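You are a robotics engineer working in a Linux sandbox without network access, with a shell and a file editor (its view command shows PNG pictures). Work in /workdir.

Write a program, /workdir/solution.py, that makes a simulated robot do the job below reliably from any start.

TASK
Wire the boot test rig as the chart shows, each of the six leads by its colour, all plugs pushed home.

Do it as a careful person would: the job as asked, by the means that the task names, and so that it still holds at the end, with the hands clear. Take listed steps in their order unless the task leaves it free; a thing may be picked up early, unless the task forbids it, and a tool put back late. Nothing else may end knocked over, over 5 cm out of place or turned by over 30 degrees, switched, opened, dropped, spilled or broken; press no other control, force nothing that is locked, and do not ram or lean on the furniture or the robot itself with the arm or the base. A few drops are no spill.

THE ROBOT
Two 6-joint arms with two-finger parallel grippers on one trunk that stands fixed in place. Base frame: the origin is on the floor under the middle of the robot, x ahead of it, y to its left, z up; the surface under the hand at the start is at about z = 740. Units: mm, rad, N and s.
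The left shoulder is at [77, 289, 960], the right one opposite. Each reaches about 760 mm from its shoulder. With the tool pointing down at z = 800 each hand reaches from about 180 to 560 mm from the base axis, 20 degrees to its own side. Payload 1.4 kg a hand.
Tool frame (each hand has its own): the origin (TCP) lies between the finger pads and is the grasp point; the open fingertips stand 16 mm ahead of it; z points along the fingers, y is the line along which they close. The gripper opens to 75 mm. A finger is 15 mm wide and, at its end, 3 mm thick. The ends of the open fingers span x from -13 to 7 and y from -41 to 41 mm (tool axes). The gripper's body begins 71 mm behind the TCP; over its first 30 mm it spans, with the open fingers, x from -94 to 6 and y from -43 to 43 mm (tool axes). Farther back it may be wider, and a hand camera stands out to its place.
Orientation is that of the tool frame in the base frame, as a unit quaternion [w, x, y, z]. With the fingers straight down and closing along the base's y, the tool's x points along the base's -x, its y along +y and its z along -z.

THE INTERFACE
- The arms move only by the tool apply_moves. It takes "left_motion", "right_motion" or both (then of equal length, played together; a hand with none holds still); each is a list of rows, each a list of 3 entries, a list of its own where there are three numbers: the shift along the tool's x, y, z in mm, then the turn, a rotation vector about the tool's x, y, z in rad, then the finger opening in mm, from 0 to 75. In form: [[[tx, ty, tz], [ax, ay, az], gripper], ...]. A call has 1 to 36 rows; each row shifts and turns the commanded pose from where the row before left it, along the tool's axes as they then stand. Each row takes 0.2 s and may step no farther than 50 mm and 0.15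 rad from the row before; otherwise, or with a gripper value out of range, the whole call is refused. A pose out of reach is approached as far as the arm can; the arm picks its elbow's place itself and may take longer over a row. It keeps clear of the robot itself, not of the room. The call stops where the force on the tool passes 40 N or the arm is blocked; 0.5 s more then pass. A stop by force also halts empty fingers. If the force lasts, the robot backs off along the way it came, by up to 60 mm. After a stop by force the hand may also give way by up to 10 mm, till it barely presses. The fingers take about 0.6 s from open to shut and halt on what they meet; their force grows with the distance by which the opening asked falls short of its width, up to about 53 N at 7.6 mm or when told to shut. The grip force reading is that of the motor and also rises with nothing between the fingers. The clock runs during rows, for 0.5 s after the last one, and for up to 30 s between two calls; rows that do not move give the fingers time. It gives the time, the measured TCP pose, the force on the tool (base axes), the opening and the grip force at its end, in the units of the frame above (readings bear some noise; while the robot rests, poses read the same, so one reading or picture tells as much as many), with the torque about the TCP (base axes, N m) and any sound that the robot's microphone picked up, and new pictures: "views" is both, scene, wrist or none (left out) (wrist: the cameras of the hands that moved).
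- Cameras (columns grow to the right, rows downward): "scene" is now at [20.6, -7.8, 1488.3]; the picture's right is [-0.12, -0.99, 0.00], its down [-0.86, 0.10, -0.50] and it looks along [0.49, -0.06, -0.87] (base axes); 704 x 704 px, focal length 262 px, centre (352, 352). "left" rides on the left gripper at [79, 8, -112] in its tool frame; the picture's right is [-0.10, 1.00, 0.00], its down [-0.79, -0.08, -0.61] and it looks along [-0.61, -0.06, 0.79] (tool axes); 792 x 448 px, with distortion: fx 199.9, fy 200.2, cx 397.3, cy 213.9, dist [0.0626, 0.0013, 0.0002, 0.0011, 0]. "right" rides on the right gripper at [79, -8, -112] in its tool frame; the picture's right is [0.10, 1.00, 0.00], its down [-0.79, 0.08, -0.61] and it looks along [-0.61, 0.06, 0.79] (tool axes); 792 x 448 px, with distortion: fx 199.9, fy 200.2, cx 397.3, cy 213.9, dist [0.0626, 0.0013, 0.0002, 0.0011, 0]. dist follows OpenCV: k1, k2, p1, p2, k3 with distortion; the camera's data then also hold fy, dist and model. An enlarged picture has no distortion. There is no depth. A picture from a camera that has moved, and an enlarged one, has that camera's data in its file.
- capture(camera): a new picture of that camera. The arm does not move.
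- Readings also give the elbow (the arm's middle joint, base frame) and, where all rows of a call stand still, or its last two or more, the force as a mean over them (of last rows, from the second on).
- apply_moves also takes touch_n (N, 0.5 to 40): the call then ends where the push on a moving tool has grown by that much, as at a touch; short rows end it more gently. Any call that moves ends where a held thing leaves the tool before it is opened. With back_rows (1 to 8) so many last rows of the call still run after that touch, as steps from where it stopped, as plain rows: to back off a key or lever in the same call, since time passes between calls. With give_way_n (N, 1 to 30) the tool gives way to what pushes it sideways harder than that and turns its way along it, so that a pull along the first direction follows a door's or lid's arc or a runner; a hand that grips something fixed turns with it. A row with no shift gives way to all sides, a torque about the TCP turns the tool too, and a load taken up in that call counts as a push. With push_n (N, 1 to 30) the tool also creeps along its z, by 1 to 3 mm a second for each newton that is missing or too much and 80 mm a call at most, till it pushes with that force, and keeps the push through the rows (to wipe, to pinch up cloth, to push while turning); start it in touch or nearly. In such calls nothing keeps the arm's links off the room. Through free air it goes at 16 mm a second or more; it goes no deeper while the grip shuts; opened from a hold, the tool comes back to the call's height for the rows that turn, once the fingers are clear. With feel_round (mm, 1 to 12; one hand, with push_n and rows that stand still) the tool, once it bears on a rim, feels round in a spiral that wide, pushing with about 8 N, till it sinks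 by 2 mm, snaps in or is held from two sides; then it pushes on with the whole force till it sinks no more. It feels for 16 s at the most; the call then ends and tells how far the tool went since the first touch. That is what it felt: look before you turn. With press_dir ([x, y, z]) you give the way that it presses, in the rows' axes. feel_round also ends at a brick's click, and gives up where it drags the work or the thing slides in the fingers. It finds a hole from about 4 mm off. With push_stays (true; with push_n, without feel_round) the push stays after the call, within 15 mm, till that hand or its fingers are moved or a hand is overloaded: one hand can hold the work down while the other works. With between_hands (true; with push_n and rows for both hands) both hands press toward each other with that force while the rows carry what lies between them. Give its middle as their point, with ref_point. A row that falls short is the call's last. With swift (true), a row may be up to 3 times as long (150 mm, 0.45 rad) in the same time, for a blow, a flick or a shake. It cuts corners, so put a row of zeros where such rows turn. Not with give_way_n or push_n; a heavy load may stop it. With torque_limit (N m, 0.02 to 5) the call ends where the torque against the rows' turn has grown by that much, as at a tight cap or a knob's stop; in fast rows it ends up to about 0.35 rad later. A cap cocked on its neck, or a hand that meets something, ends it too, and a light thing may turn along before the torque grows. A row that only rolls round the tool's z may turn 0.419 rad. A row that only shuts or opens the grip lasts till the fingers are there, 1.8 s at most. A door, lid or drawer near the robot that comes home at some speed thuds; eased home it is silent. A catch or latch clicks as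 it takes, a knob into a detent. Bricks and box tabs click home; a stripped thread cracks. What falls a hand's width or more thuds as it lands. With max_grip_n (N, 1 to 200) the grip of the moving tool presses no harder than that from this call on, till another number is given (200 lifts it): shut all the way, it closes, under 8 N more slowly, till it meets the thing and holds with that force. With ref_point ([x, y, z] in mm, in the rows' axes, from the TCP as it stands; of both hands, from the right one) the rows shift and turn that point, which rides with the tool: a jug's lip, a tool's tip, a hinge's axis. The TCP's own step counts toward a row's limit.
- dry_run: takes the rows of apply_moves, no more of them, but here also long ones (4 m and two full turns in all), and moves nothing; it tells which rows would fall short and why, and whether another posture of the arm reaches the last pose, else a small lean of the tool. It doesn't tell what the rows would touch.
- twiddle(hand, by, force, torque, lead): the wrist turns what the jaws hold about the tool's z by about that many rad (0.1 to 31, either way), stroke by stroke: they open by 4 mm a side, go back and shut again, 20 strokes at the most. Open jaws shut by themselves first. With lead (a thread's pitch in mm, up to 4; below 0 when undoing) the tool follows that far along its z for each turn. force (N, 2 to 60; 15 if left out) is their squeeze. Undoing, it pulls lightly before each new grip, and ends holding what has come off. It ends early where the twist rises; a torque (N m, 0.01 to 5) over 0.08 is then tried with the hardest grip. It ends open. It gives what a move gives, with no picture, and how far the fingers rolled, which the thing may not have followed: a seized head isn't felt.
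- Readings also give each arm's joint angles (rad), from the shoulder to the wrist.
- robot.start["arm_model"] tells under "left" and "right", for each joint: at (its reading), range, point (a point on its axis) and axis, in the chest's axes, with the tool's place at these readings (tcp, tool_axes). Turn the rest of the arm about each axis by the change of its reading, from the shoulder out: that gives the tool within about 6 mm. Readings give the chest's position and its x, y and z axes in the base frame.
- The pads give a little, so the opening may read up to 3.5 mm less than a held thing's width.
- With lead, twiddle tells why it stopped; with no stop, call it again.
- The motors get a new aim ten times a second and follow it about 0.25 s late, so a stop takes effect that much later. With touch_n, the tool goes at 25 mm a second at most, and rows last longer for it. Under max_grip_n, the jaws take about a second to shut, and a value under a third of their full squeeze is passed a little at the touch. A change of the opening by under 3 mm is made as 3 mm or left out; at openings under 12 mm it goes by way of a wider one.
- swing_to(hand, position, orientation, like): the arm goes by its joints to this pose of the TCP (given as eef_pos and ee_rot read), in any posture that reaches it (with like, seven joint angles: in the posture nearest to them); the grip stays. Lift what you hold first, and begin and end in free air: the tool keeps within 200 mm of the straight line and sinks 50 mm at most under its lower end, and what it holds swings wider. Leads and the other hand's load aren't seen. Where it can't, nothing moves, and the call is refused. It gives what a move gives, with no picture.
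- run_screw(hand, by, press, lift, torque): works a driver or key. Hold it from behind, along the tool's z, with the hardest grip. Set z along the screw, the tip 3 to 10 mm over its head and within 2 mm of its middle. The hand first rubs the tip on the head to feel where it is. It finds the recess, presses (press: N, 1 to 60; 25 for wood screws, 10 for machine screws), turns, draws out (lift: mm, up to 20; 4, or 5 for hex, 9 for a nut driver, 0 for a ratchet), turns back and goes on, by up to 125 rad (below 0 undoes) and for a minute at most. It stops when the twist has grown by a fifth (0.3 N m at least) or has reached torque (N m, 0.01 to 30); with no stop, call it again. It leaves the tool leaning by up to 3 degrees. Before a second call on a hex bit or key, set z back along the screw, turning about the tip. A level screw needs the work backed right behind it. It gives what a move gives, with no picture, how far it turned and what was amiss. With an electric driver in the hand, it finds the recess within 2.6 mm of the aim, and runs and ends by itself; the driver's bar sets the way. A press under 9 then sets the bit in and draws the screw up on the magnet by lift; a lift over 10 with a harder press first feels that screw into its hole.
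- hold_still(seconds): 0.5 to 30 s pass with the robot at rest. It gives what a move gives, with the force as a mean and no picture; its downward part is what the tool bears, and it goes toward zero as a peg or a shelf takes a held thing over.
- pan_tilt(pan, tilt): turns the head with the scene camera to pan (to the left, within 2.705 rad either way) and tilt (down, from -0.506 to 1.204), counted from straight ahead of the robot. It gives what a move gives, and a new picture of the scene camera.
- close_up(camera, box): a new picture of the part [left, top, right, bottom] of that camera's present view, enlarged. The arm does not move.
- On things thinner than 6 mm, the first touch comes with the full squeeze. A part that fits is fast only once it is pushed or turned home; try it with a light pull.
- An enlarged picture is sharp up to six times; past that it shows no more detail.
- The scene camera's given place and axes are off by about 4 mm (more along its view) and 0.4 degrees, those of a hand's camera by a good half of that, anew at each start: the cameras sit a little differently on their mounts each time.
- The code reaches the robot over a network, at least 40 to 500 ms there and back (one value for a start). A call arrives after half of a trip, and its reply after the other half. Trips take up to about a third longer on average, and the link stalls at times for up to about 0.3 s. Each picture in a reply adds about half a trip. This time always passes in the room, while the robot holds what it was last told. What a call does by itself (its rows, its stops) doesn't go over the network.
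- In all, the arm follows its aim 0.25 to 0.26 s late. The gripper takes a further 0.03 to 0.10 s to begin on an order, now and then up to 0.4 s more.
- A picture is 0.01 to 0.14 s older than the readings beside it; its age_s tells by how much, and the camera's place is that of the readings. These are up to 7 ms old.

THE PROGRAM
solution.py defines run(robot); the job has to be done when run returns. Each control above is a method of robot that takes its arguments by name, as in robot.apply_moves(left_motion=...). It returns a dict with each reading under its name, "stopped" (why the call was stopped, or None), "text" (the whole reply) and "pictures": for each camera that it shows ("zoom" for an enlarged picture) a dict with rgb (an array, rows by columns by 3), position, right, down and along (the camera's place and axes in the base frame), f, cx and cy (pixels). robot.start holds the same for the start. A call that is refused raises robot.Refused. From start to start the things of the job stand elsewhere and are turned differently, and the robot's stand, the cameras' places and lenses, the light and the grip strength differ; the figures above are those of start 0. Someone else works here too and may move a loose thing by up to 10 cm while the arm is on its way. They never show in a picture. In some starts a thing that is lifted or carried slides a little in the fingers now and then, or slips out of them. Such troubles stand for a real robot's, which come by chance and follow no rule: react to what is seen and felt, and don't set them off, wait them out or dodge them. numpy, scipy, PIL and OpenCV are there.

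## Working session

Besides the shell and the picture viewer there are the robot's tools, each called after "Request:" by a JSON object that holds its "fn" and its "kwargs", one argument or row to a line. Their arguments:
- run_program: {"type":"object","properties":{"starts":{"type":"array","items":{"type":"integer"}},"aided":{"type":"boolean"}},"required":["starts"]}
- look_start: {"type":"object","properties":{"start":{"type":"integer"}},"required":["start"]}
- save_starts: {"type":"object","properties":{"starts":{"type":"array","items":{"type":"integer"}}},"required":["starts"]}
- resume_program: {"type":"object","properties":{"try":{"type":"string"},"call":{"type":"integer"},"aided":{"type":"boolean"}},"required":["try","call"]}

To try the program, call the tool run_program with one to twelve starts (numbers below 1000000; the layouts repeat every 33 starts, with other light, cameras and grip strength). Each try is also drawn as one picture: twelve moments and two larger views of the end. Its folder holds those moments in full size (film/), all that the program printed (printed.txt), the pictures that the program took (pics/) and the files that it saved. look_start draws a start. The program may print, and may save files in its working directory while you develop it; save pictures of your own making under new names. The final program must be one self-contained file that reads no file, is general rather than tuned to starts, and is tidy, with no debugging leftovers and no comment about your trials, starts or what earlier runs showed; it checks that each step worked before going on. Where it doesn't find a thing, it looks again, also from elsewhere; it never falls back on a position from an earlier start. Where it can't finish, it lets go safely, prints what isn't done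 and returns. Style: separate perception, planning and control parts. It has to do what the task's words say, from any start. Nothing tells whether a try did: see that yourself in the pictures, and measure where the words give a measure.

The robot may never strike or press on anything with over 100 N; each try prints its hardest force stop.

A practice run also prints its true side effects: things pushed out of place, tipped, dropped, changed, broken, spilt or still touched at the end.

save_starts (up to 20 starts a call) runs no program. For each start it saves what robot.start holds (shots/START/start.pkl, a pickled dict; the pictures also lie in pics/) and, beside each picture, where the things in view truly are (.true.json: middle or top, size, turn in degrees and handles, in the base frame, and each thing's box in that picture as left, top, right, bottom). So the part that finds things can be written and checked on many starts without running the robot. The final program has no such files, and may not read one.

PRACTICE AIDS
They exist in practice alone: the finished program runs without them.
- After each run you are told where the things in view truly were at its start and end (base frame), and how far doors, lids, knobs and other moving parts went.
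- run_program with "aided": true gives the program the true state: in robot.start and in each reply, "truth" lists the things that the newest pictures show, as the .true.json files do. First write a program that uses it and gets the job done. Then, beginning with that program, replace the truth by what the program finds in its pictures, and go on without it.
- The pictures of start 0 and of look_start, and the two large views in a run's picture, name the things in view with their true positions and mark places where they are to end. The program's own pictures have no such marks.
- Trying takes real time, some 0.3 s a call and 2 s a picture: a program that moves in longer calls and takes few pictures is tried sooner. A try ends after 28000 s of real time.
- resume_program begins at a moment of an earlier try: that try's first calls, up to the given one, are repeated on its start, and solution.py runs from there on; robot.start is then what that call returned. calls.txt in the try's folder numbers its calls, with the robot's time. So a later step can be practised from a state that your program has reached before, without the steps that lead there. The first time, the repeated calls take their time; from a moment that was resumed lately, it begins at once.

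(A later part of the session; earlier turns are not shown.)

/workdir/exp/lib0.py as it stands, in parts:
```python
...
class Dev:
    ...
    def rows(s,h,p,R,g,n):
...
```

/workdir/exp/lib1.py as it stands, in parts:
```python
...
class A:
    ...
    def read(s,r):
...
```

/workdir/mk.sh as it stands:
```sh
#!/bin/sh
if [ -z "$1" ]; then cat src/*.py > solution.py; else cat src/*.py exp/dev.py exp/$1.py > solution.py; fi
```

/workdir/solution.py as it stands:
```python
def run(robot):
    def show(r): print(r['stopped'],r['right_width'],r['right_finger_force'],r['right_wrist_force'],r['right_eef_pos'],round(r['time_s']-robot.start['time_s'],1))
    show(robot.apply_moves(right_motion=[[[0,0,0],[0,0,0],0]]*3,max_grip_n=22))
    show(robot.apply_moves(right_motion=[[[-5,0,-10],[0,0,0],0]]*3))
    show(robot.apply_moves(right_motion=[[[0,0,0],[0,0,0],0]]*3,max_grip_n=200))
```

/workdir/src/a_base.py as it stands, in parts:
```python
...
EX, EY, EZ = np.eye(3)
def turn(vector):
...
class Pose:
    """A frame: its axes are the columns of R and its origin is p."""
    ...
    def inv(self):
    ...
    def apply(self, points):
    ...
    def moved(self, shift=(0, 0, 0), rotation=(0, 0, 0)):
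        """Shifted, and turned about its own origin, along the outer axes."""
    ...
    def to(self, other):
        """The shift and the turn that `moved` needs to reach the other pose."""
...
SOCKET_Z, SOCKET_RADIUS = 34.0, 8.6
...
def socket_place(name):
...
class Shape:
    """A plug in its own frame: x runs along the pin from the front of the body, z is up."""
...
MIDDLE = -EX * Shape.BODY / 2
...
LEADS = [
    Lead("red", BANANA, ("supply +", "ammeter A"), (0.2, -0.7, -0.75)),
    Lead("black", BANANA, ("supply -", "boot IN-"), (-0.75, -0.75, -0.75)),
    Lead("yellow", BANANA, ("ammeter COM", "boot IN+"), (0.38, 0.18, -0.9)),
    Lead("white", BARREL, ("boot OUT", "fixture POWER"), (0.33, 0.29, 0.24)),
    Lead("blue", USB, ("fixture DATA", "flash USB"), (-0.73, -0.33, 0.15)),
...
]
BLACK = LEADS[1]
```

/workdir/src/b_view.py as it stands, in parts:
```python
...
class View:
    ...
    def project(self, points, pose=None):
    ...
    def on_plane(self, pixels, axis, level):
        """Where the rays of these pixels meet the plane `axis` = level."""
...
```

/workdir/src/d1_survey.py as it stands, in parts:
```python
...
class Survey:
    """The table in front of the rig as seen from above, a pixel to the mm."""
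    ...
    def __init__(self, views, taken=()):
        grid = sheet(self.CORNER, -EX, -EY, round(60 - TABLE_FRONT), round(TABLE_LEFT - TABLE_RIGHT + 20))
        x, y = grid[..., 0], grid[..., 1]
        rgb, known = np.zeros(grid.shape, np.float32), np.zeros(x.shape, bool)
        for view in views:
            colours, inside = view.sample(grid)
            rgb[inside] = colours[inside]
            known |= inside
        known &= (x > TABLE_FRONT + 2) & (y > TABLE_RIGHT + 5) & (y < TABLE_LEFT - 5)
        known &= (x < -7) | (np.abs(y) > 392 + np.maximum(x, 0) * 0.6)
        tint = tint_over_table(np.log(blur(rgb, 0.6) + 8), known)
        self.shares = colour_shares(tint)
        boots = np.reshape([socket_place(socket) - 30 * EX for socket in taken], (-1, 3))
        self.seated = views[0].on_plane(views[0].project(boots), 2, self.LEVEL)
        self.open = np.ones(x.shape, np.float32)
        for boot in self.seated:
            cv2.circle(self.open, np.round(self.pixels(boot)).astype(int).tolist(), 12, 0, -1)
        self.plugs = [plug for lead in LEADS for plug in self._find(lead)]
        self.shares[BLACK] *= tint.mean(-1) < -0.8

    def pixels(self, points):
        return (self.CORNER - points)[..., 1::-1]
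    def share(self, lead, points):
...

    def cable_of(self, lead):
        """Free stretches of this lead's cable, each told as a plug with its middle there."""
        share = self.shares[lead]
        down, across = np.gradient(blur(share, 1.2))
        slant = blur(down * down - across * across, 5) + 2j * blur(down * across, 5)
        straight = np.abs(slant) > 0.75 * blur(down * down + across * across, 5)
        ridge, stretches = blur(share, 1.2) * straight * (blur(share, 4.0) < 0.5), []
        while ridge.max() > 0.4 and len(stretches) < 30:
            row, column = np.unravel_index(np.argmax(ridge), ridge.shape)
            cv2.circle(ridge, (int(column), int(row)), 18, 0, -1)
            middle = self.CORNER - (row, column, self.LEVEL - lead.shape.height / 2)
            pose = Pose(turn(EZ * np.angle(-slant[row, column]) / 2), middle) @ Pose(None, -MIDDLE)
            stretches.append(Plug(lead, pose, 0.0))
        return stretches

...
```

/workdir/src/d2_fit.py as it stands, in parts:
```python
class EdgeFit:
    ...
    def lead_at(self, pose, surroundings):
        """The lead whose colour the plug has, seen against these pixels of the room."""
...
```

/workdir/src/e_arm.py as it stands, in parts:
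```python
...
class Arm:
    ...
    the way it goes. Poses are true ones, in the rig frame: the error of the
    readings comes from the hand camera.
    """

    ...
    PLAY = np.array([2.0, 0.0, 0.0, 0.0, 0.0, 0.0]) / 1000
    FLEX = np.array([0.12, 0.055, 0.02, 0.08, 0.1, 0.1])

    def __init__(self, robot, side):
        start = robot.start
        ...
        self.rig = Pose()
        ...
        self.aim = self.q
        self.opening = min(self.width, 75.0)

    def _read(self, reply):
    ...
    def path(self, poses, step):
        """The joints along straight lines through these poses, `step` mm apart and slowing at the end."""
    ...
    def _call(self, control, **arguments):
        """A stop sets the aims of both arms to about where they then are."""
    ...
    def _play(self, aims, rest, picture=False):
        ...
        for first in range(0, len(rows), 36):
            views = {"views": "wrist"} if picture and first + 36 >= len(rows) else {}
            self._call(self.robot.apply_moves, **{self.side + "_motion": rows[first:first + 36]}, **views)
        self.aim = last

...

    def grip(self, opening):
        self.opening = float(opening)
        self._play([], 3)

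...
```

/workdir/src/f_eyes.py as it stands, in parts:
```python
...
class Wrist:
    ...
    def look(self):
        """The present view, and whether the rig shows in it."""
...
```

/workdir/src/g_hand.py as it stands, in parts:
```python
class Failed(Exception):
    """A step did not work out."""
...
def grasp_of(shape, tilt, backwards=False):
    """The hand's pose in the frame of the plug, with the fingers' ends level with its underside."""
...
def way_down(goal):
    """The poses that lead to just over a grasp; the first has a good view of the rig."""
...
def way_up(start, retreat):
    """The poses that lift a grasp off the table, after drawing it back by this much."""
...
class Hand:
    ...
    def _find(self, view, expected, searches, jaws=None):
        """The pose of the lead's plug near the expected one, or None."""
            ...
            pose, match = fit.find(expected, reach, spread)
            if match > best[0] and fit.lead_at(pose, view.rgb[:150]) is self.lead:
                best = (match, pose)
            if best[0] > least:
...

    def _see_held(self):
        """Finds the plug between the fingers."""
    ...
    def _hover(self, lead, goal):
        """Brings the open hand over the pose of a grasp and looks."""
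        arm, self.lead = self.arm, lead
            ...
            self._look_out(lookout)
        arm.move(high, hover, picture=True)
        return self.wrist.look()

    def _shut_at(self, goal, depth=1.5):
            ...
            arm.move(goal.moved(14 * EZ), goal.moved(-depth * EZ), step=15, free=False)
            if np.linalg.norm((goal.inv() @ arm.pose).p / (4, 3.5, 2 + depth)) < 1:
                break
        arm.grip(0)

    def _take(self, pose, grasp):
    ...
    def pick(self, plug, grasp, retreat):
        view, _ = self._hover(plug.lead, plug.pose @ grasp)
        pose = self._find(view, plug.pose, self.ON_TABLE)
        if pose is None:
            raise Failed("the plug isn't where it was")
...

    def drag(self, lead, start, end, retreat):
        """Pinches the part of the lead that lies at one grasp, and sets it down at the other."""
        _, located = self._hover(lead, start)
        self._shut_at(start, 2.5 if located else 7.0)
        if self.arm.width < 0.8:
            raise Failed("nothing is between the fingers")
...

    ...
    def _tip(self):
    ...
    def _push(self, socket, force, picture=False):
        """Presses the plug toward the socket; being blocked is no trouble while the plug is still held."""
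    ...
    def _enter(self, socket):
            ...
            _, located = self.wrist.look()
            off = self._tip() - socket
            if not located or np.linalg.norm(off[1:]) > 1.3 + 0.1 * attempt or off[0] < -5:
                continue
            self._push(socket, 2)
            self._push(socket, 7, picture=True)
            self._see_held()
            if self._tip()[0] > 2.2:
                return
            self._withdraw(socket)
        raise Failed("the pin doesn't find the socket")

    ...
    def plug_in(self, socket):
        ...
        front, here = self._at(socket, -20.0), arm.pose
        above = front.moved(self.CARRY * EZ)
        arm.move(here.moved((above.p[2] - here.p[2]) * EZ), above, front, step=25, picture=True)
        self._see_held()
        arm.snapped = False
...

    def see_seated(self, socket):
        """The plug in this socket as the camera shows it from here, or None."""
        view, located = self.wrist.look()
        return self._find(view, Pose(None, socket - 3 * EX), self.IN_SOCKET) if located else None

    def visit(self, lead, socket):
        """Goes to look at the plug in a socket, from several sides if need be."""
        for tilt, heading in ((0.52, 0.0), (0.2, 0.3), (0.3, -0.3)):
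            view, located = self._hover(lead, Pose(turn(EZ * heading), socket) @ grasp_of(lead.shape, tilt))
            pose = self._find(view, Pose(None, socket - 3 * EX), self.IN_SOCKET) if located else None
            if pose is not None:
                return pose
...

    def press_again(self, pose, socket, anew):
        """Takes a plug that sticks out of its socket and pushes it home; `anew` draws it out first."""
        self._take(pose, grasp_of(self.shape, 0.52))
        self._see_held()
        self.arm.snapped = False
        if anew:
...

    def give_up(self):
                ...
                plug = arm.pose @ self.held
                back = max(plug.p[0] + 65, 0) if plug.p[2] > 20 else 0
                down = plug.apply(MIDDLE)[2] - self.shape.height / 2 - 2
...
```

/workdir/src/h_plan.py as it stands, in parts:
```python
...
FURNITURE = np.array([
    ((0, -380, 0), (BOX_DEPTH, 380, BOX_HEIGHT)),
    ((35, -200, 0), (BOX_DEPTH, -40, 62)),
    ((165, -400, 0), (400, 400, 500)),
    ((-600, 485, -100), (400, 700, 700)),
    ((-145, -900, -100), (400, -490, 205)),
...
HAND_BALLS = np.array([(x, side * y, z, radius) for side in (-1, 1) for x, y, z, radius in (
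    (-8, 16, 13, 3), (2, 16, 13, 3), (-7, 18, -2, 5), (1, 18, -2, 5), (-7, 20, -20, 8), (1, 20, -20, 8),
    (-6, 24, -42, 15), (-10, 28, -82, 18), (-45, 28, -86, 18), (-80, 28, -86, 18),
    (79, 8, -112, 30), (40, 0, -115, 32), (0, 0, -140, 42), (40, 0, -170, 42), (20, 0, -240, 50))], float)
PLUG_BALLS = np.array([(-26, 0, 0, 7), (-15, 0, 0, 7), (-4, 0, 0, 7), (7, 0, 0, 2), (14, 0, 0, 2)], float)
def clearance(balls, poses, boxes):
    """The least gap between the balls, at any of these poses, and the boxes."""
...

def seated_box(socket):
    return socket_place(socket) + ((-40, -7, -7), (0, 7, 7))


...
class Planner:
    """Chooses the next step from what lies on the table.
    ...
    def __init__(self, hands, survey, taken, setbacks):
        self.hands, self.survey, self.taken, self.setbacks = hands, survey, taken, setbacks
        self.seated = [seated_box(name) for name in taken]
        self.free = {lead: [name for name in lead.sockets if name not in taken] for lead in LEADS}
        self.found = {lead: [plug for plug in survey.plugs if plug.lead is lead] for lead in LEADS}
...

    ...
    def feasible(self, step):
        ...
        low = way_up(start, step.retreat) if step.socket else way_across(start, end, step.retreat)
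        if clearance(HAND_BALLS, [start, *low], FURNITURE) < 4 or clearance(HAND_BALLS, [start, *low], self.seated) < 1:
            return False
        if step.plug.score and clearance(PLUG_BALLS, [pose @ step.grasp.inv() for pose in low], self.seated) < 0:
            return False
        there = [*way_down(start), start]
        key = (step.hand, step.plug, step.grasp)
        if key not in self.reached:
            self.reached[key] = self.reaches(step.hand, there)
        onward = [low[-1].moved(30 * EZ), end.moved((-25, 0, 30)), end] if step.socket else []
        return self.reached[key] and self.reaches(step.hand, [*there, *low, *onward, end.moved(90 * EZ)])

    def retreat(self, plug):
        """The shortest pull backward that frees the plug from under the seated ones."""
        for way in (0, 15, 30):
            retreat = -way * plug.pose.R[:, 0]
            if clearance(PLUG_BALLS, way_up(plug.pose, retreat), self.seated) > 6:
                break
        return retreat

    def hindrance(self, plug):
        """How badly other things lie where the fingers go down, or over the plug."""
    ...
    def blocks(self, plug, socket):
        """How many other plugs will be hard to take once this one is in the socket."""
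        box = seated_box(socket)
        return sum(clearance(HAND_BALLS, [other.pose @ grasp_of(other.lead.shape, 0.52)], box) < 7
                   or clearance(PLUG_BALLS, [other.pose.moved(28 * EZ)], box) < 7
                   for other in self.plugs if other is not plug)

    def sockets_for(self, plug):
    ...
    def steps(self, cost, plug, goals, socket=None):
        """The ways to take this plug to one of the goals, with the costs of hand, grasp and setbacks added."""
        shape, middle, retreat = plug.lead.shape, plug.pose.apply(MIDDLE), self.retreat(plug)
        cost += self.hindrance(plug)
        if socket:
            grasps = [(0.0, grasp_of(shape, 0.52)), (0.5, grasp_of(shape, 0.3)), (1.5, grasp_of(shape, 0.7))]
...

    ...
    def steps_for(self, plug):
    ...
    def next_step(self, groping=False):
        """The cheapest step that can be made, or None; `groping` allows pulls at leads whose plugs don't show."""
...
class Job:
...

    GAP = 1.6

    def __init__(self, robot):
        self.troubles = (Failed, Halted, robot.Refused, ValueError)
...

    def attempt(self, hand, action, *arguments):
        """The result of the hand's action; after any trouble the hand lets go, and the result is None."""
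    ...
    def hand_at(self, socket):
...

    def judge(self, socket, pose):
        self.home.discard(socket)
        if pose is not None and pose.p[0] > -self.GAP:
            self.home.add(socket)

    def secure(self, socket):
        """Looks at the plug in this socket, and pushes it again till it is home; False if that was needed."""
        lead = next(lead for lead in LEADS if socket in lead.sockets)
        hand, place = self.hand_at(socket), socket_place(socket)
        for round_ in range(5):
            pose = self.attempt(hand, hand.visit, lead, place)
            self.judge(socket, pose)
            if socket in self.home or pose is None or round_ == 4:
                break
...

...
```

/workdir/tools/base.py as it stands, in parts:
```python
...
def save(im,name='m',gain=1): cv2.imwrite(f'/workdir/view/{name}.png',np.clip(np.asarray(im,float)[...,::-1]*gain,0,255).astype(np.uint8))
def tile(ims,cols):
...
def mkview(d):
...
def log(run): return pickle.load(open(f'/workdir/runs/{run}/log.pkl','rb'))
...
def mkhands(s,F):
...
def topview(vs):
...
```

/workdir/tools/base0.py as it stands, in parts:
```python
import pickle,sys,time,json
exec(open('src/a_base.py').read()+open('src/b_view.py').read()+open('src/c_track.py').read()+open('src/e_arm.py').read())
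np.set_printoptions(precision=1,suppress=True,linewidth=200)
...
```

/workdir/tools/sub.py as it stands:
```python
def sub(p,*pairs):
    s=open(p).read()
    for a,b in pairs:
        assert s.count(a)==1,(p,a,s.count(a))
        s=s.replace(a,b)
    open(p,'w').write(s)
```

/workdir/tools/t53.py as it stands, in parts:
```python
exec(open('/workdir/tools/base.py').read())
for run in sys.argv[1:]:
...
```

```bash
cd /workdir && cat > /tmp/e1.py <<'E'
import sys; sys.path.insert(0,'/workdir/tools')
from sub import sub
sub('src/a_base.py',('''BLACK = LEADS[1]
''','''BLACK = LEADS[1]
LEAD_OF = {socket: lead for lead in LEADS for socket in lead.sockets}
'''))
sub('src/d1_survey.py',('''        self.shares[BLACK] *= tint.mean(-1) < -0.8
''','''        self.shares[BLACK] *= tint.mean(-1) < -0.8
        self.cords = [self._trace(views[0], socket) for socket in taken]
'''),('''    def cable_of(self, lead):''','''    def _trace(self, view, socket):
        """Points along the cable that stands out, above the table, behind the plug in this socket."""
        step = 4.0
        headings, bends = np.meshgrid(np.radians(np.arange(-70, 71, 4)), np.linspace(-0.015, 0.015, 7))
        angles = headings.reshape(-1, 1) + bends.reshape(-1, 1) * np.arange(15) * step
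        steps = step * np.dstack([-np.cos(angles), np.sin(angles), np.full_like(angles, -0.15)])
        arcs = socket_place(socket) - (Shape.BODY + Shape.BOOT) * EX + steps.cumsum(1)
        seen = self.share(LEAD_OF[socket], view.on_plane(view.project(arcs), 2, self.LEVEL))
        return arcs[np.argmax(seen.mean(1) - 0.05 * np.abs(angles[:, 0]))]

    def cable_of(self, lead):'''))
sub('src/e_arm.py',('''        self.opening = min(self.width, 75.0)
''','''        self.opening, self.squeeze = min(self.width, 75.0), self.FIRM
'''),('''    FLEX = np.array([0.12, 0.055, 0.02, 0.08, 0.1, 0.1])
''','''    FLEX = np.array([0.12, 0.055, 0.02, 0.08, 0.1, 0.1])
    GENTLE, FIRM = 22.0, 200.0
'''),('''            views = {"views": "wrist"} if picture and first + 36 >= len(rows) else {}
            self._call(self.robot.apply_moves, **{self.side + "_motion": rows[first:first + 36]}, **views)
''','''            arguments = {self.side + "_motion": rows[first:first + 36], "max_grip_n": self.squeeze}
            if picture and first + 36 >= len(rows):
                arguments["views"] = "wrist"
            self._call(self.robot.apply_moves, **arguments)
'''),('''    def grip(self, opening):
        self.opening = float(opening)
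''','''    def grip(self, opening, squeeze=FIRM):
        self.opening, self.squeeze = float(opening), squeeze
'''))
sub('src/g_hand.py',('''            if match > best[0] and fit.lead_at(pose, view.rgb[:150]) is self.lead:
''','''            if match > best[0] and (jaws or fit.lead_at(pose, view.rgb[:150]) is self.lead):
'''),('''            if np.linalg.norm((goal.inv() @ arm.pose).p / (4, 3.5, 2 + depth)) < 1:
                break
        arm.grip(0)
''','''            off = np.linalg.norm((goal.inv() @ arm.pose).p / (4, 3.5, 2 + depth))
            if off > 2.8:
                raise Failed("something is in the fingers' way")
            if off < 1:
                break
        arm.grip(0, arm.GENTLE)
'''),('''            self._push(socket, 7, picture=True)
            self._see_held()
            if self._tip()[0] > 2.2:
                return
''','''            for force in (7, 12):
                self._push(socket, force, picture=True)
                self._see_held()
                if self._tip()[0] > 2.2:
                    return
                if self._tip()[0] < 1.2:
                    break
'''),('''            off = self._tip() - socket
''','''            off = self._tip() - socket
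            if located and np.linalg.norm(off) > 20:
                raise Failed("the lead is caught")
'''),('''        above = front.moved(self.CARRY * EZ)
''','''        above = front.moved(self.CARRY * EZ)
        arm.squeeze = arm.FIRM
'''),('''    def see_seated(self, socket):
        """The plug in this socket as the camera shows it from here, or None."""
        view, located = self.wrist.look()
        return self._find(view, Pose(None, socket - 3 * EX), self.IN_SOCKET) if located else None
''','''    def see_seated(self, socket):
        """The plug in this socket as the camera shows it from here, or None."""
        view, located = self.wrist.look()
        pose = self._find(view, Pose(None, socket - 3 * EX), self.IN_SOCKET) if located else None
        return pose and Pose(pose.R, view.on_plane(view.project(pose.p), 2, SOCKET_Z))
'''),('''            view, located = self._hover(lead, Pose(turn(EZ * heading), socket) @ grasp_of(lead.shape, tilt))
            pose = self._find(view, Pose(None, socket - 3 * EX), self.IN_SOCKET) if located else None
''','''            self._hover(lead, Pose(turn(EZ * heading), socket) @ grasp_of(lead.shape, tilt))
            pose = self.see_seated(socket)
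'''),('''        """Brings the open hand over the pose of a grasp and looks."""''','''        """Brings the open hand over the pose of a grasp."""'''),
('''        arm.move(high, hover, picture=True)
        return self.wrist.look()
''','''        arm.move(high, hover, picture=True)
'''),('''        view, _ = self._hover(plug.lead, plug.pose @ grasp)
''','''        self._hover(plug.lead, plug.pose @ grasp)
        view, _ = self.wrist.look()
'''),('''        _, located = self._hover(lead, start)
''','''        self._hover(lead, start)
        _, located = self.wrist.look()
'''),('''        self._take(pose, grasp_of(self.shape, 0.52))
''','''        self._take(pose, grasp_of(self.shape, 0.52))
        self.arm.grip(0)
'''),('back = max(plug.p[0] + 65, 0)','back = max(plug.p[0] + 80, 0)'))
sub('src/h_plan.py',('''def seated_box(socket):
    return socket_place(socket) + ((-40, -7, -7), (0, 7, 7))
''','''def swept(poses):
    """These poses, and others some mm apart between them."""
    between = [poses[0]]
    for there in poses[1:]:
        here = between[-1]
        move = here.to(there)
        shares = np.linspace(0, 1, math.ceil(np.linalg.norm(move[:3]) / 6) + 1)[1:]
        between += [here.moved(share * move[:3], share * move[3:]) for share in shares]
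    return between


def seated_box(socket):
    return socket_place(socket) + ((-40, -7, -7), (0, 7, 7))


def cubes(points):
    return [(point - 2, point + 2) for point in points]
'''),('''        self.seated = [seated_box(name) for name in taken]
''','''        self.seated = [seated_box(name) for name in taken] + cubes(p for cord in survey.cords for p in cord[:7])
        self.cords = cubes(point for cord in survey.cords for point in cord)
'''),('''        if clearance(HAND_BALLS, [start, *low], FURNITURE) < 4 or clearance(HAND_BALLS, [start, *low], self.seated) < 1:
            return False
        if step.plug.score and clearance(PLUG_BALLS, [pose @ step.grasp.inv() for pose in low], self.seated) < 0:
            return False
        there = [*way_down(start), start]
''','''        there = [*way_down(start), start]
        near = swept([there[-2], start, *low])
        if clearance(HAND_BALLS, near, FURNITURE) < 4 or clearance(HAND_BALLS, near, self.seated) < 1:
            return False
        carried = [pose @ step.grasp.inv() for pose in swept(low)]
        if step.plug.score and clearance(PLUG_BALLS, carried, self.seated) < 0:
            return False
'''),('''        """The shortest pull backward that frees the plug from under the seated ones."""
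        for way in (0, 15, 30):
            retreat = -way * plug.pose.R[:, 0]
            if clearance(PLUG_BALLS, way_up(plug.pose, retreat), self.seated) > 6:
                break
        return retreat
''','''        """The shortest pull backward that frees the plug from under the seated ones and their cables, and its cost."""
        for way in (0, 15, 30, 45):
            retreat = -way * plug.pose.R[:, 0]
            if clearance(PLUG_BALLS, swept(way_up(plug.pose, retreat)), self.seated + self.cords) > 5:
                return retreat, 0.01 * way
        return retreat, 3.0
'''),('''        box = seated_box(socket)
        return sum(clearance(HAND_BALLS, [other.pose @ grasp_of(other.lead.shape, 0.52)], box) < 7
                   or clearance(PLUG_BALLS, [other.pose.moved(28 * EZ)], box) < 7
                   for other in self.plugs if other is not plug)
''','''        behind = socket_place(socket) + ((-58, -16, -7), (-38, 16, 2))
        return sum(weight for weight, box in ((0.6, seated_box(socket)), (0.5, behind))
                   for other in self.plugs if other is not plug
                   and min(clearance(HAND_BALLS, [other.pose @ grasp_of(other.lead.shape, 0.52)], box),
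                           clearance(PLUG_BALLS, [other.pose.moved(28 * EZ)], box)) < 7)
'''),('''        """How many other plugs will be hard to take once this one is in the socket."""''','''        """About how many other plugs will be hard to take once this one is in the socket."""'''),
('''        shape, middle, retreat = plug.lead.shape, plug.pose.apply(MIDDLE), self.retreat(plug)
        cost += self.hindrance(plug)
''','''        shape, middle = plug.lead.shape, plug.pose.apply(MIDDLE)
        retreat, caught = self.retreat(plug)
        cost += caught + self.hindrance(plug)
'''),('''    GAP = 1.6

''',''),('''    def judge(self, socket, pose):
        self.home.discard(socket)
        if pose is not None and pose.p[0] > -self.GAP:
''','''    def judge(self, socket, pose, gap=0.6):
        """Notes whether the plug's body lies against its socket, to within this gap."""
        self.home.discard(socket)
        if pose is not None and pose.p[0] > -gap:
'''),('''        lead = next(lead for lead in LEADS if socket in lead.sockets)
        hand, place = self.hand_at(socket), socket_place(socket)
''','''        lead, hand, place = LEAD_OF[socket], self.hand_at(socket), socket_place(socket)
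'''),('''            pose = self.attempt(hand, hand.visit, lead, place)
            self.judge(socket, pose)
''','''            pose = self.attempt(hand, hand.visit, lead, place)
            self.judge(socket, pose, 1.0 if round_ else 0.6)
'''))
E
python /tmp/e1.py && cat tools/t40.py tools/t27.py
```

```text
exec(open('tools/base.py').read())
L=log('017_start0'); vs=[mkview(d) for d in L[194:196]]; S=Survey(vs,set(SOCKETS)-{'supply -'}); im=np.clip(topview(vs)*1.3,0,255).astype(np.uint8); im=cv2.resize(im,None,fx=2,fy=2)
for l in LEADS:
    for p in S.cable_of(l):
        a,b=(tuple((S.pixels(p.pose.apply(MIDDLE+EX*k))*2).astype(int).tolist()) for k in(-6,6)); cv2.line(im,a,b,(255,0,255),2)
print([(p.lead.name,p.pose.p,round(p.score,2)) for p in S.plugs]); save(im)
P=Planner(mkhands(0,Pose(*L[0]['rig'])),S,set(SOCKETS)-{'supply -'},[]); st=P.next_step(); print(st.cost,st.socket,st.plug.pose.p,st.goal.p,st.plug.score)
exec(open('tools/base.py').read())
def desc(P,p):
    b=next(filter(P.feasible,sorted(P.steps_for(p),key=lambda x:x.cost)),None)
    return f'{p.lead.name[:3]}:{P.hindrance(p):.1f}'+('-' if b is None else b.hand.arm.side[0]+('' if b.socket else 'P' if b.plug.score else 'C')+f'{b.cost:.1f}')
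if __name__=='__main__':
  for s in S12:
    L=log(f'014_start{s}'); F=Pose(*L[0]['rig']); S=Survey([mkview(d) for d in L if d['tag']=='table']); hands=mkhands(s,F)
    t=time.time(); P=Planner(hands,S,set(),[]); st=P.next_step(); t=time.time()-t
    print(s,f'{t:.1f}',st.socket,' '.join(desc(P,p) for p in P.plugs))
  print(hands[0].arm.q,hands[1].arm.q)
```

```bash
cd /workdir && cat > tools/t54.py <<'E'
exec(open('tools/base.py').read())
import re
def states(run):
    """survey index -> taken, by the trace"""
    taken=set(); out={}; cur=None
    for l in open(f'runs/{run}/trace.txt'):
        m=re.match(r'survey#(\d+)',l)
        if m:
            if cur: taken.add(cur); cur=None
            out[int(m[1])]=set(taken)
        m=re.match(r'== \w+ at .*-> (\w+ \S+)$',l.strip())
        if m and m[1] in SOCKETS: cur=m[1]
        if l.startswith('  FAILED'): cur=None
    return out
def desc(P,p):
    b=next(filter(P.feasible,sorted(P.steps_for(p),key=lambda x:x.cost)),None)
    return f'{p.lead.name[:3]}({p.pose.p[0]:.0f},{p.pose.p[1]:.0f})'+('-' if b is None else b.hand.arm.side[0]+('' if b.socket else 'P' if b.plug.score else 'C')+f'{b.cost:.1f}'+(f'r{np.linalg.norm(b.retreat):.0f}' if b.retreat.any() else ''))
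if __name__=='__main__':
  ims=[]
  for a in sys.argv[1:]:
    run,n=a.split(':'); n=int(n); L=log(run); taken=states(run)[n]; vs=[mkview(d) for d in L[n:n+2]]; S=Survey(vs,taken)
    im=np.clip(topview(vs)*1.3,0,255).astype(np.uint8)
    for c in S.cords:
        for p in S.pixels(vs[0].on_plane(vs[0].project(c),2,6)): cv2.circle(im,np.round(p).astype(int).tolist(),1,(255,0,255),-1)
    t=time.time(); P=Planner(mkhands(int(run.split('start')[1]),Pose(*L[0]['rig'])),S,taken,[]); st=P.next_step(); t=time.time()-t
    print(a,f'{t:.1f}s',st and (st.socket,round(st.cost,1)),' '.join(desc(P,p) for p in P.plugs)); ims.append(im[:300,50:920])
  save(tile(ims,2))
E
python tools/t54.py 018_start29:1 018_start29:24 018_start29:75 018_start29:212 018_start29:226 018_start14:80 018_start14:188 018_start21:159 018_start0:211 018_start21:139
```

```text
018_start29:1 0.5s ('boot OUT', np.float64(0.8)) red(-154,263)l5.0 red(-124,316)l1.6 bla(-62,217)l1.4 bla(-75,161)l3.4 yel(-74,80)l3.5 yel(-103,28)l1.5 whi(-32,-154)r2.8 whi(-42,-93)r0.8 blu(-115,-141)r4.9 blu(-114,-201)r1.6 gre(-58,-334)r4.7 gre(-42,-392)r6.2
018_start29:24 0.5s ('flash USB', np.float64(1.0)) red(-154,263)l5.0 red(-124,316)l1.6 bla(-62,217)l1.4 bla(-75,161)l3.4 yel(-74,80)l3.5 yel(-103,28)l1.5 whi(-40,-92)rC9.7 blu(-114,-201)r1.0 blu(-110,-127)r4.0 gre(-58,-334)r2.0 gre(-42,-392)r5.4
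018_start29:75 0.4s ('ammeter COM', np.float64(-0.1)) red(-149,262)l1.3 red(-124,316)l1.0 yel(-53,104)l-0.1r45 whi(-33,-99)rC10.3 blu(-114,-201)r1.6 blu(-108,-126)r5.4 gre(-58,-334)r2.0 gre(-42,-392)r5.4
018_start29:212 0.1s (None, np.float64(5.3)) yel(-29,116)lP5.3r30 whi(-22,-93)rC10.5
018_start29:226 4.9s (None, np.float64(10.5)) yel(-20,88)lC10.5 whi(-22,-93)rC10.7
018_start14:80 0.4s ('ammeter A', np.float64(0.7)) red(-83,204)l0.7 red(-152,369)l1.3 whi(-78,-132)r2.4 blu(-64,-230)r1.2 blu(-28,-181)r1.2 gre(-35,-376)r4.6 gre(-4,-428)rC9.7
018_start14:188 0.1s ('speaker IN', np.float64(-0.9)) gre(-52,-304)r-0.9
018_start21:159 0.2s ('speaker IN', np.float64(1.1)) blu(-139,-271)rP5.4 gre(-38,-232)r1.2 gre(-31,-290)r1.1
018_start0:211 0.1s ('supply -', np.float64(0.4)) bla(-114,77)l0.4
018_start21:139 0.2s ('speaker IN', np.float64(1.7)) blu(-139,-265)r5.2 blu(-109,-214)r1.8 gre(-35,-292)r1.7 gre(-38,-232)r1.8
```

View /workdir/view/m.png

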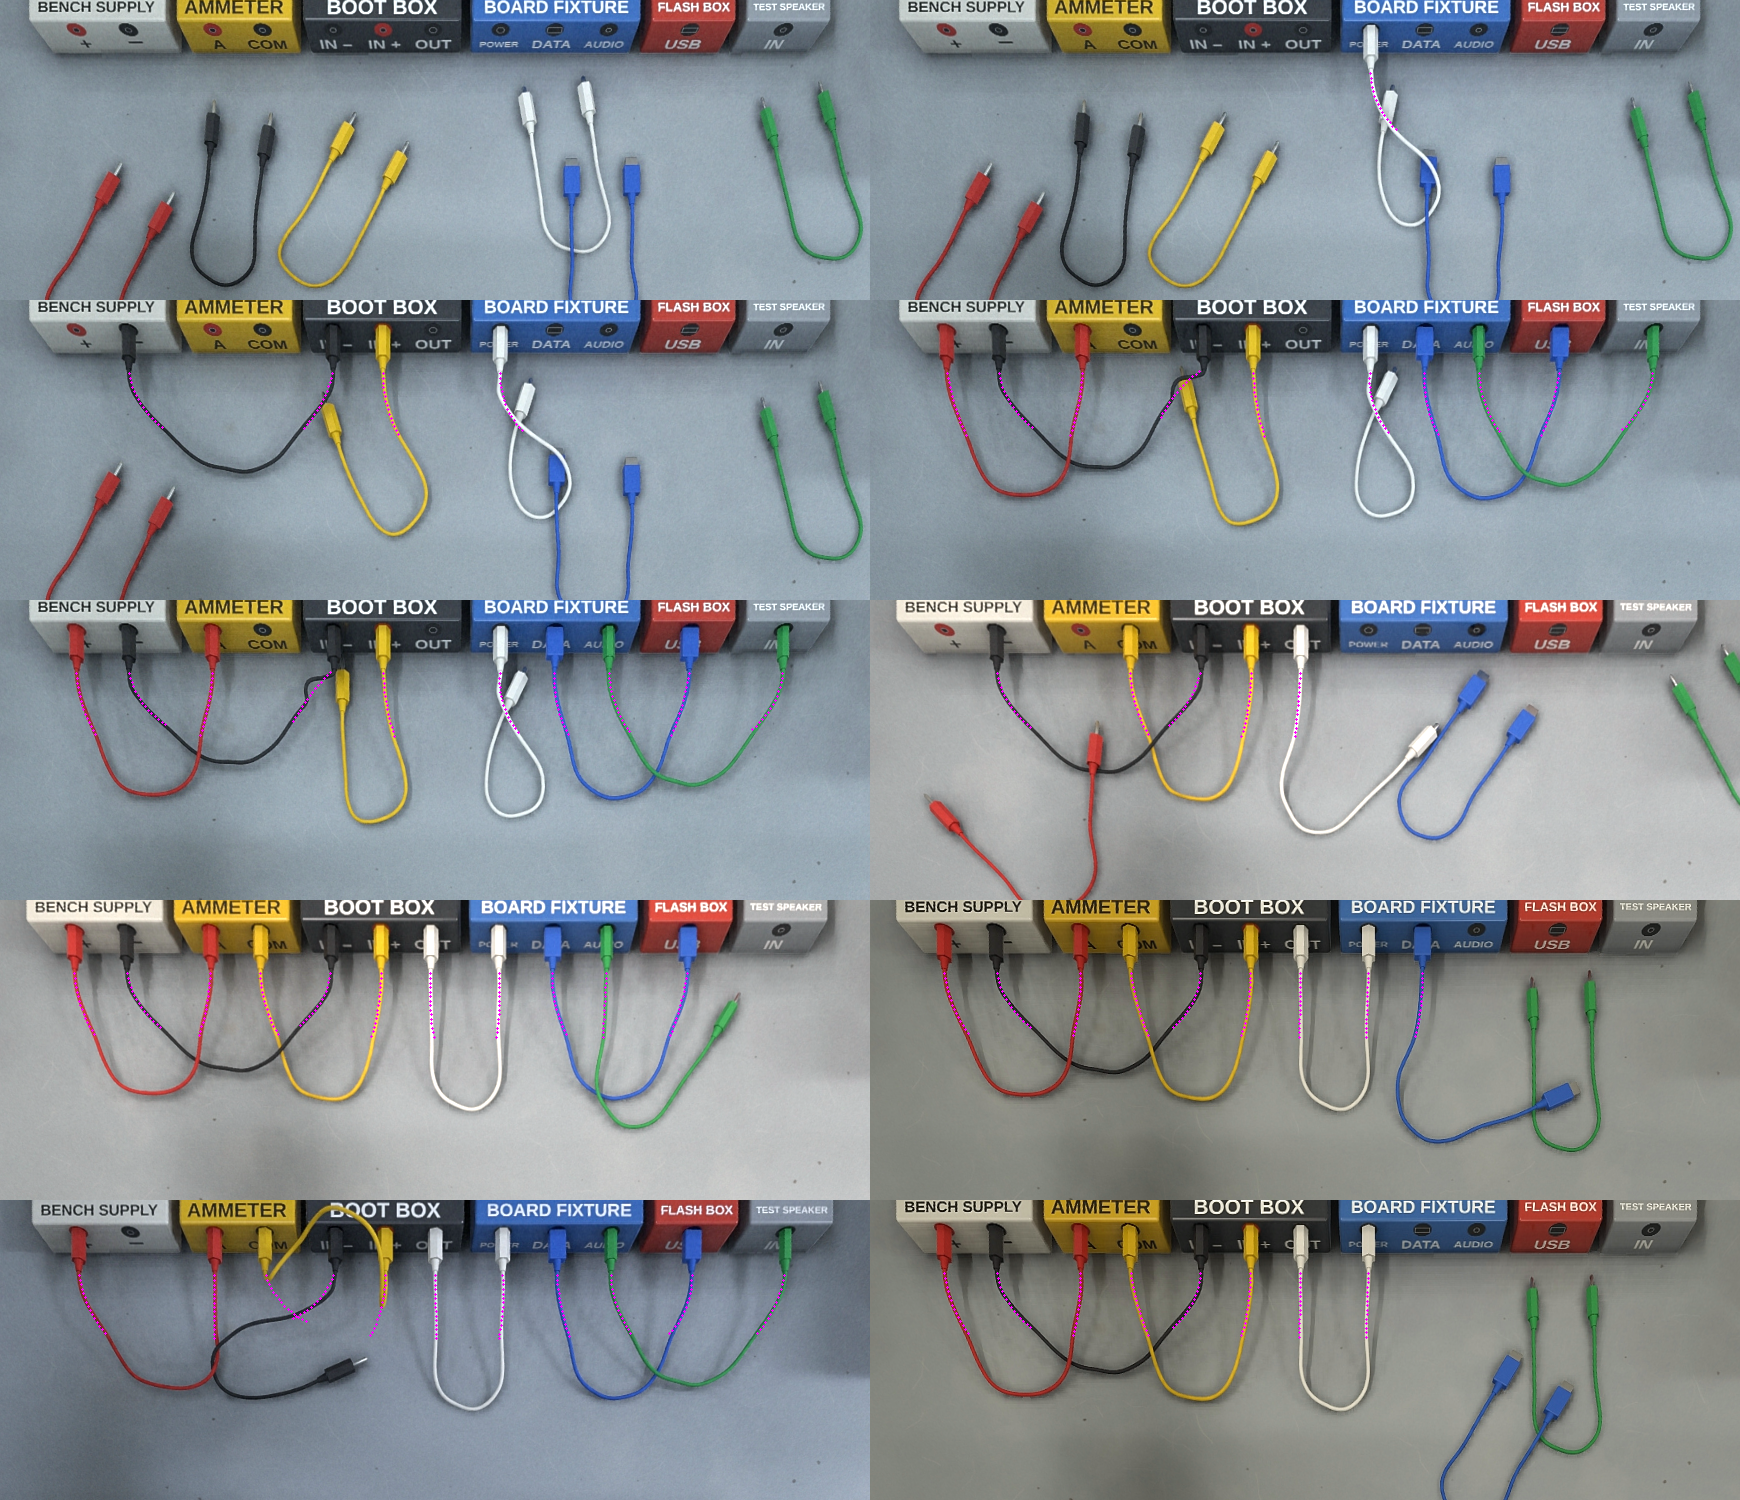

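```bash
cd /workdir && ./mk.sh full && python -c "import ast;ast.parse(open('solution.py').read())"
```

```text
(no output)
```

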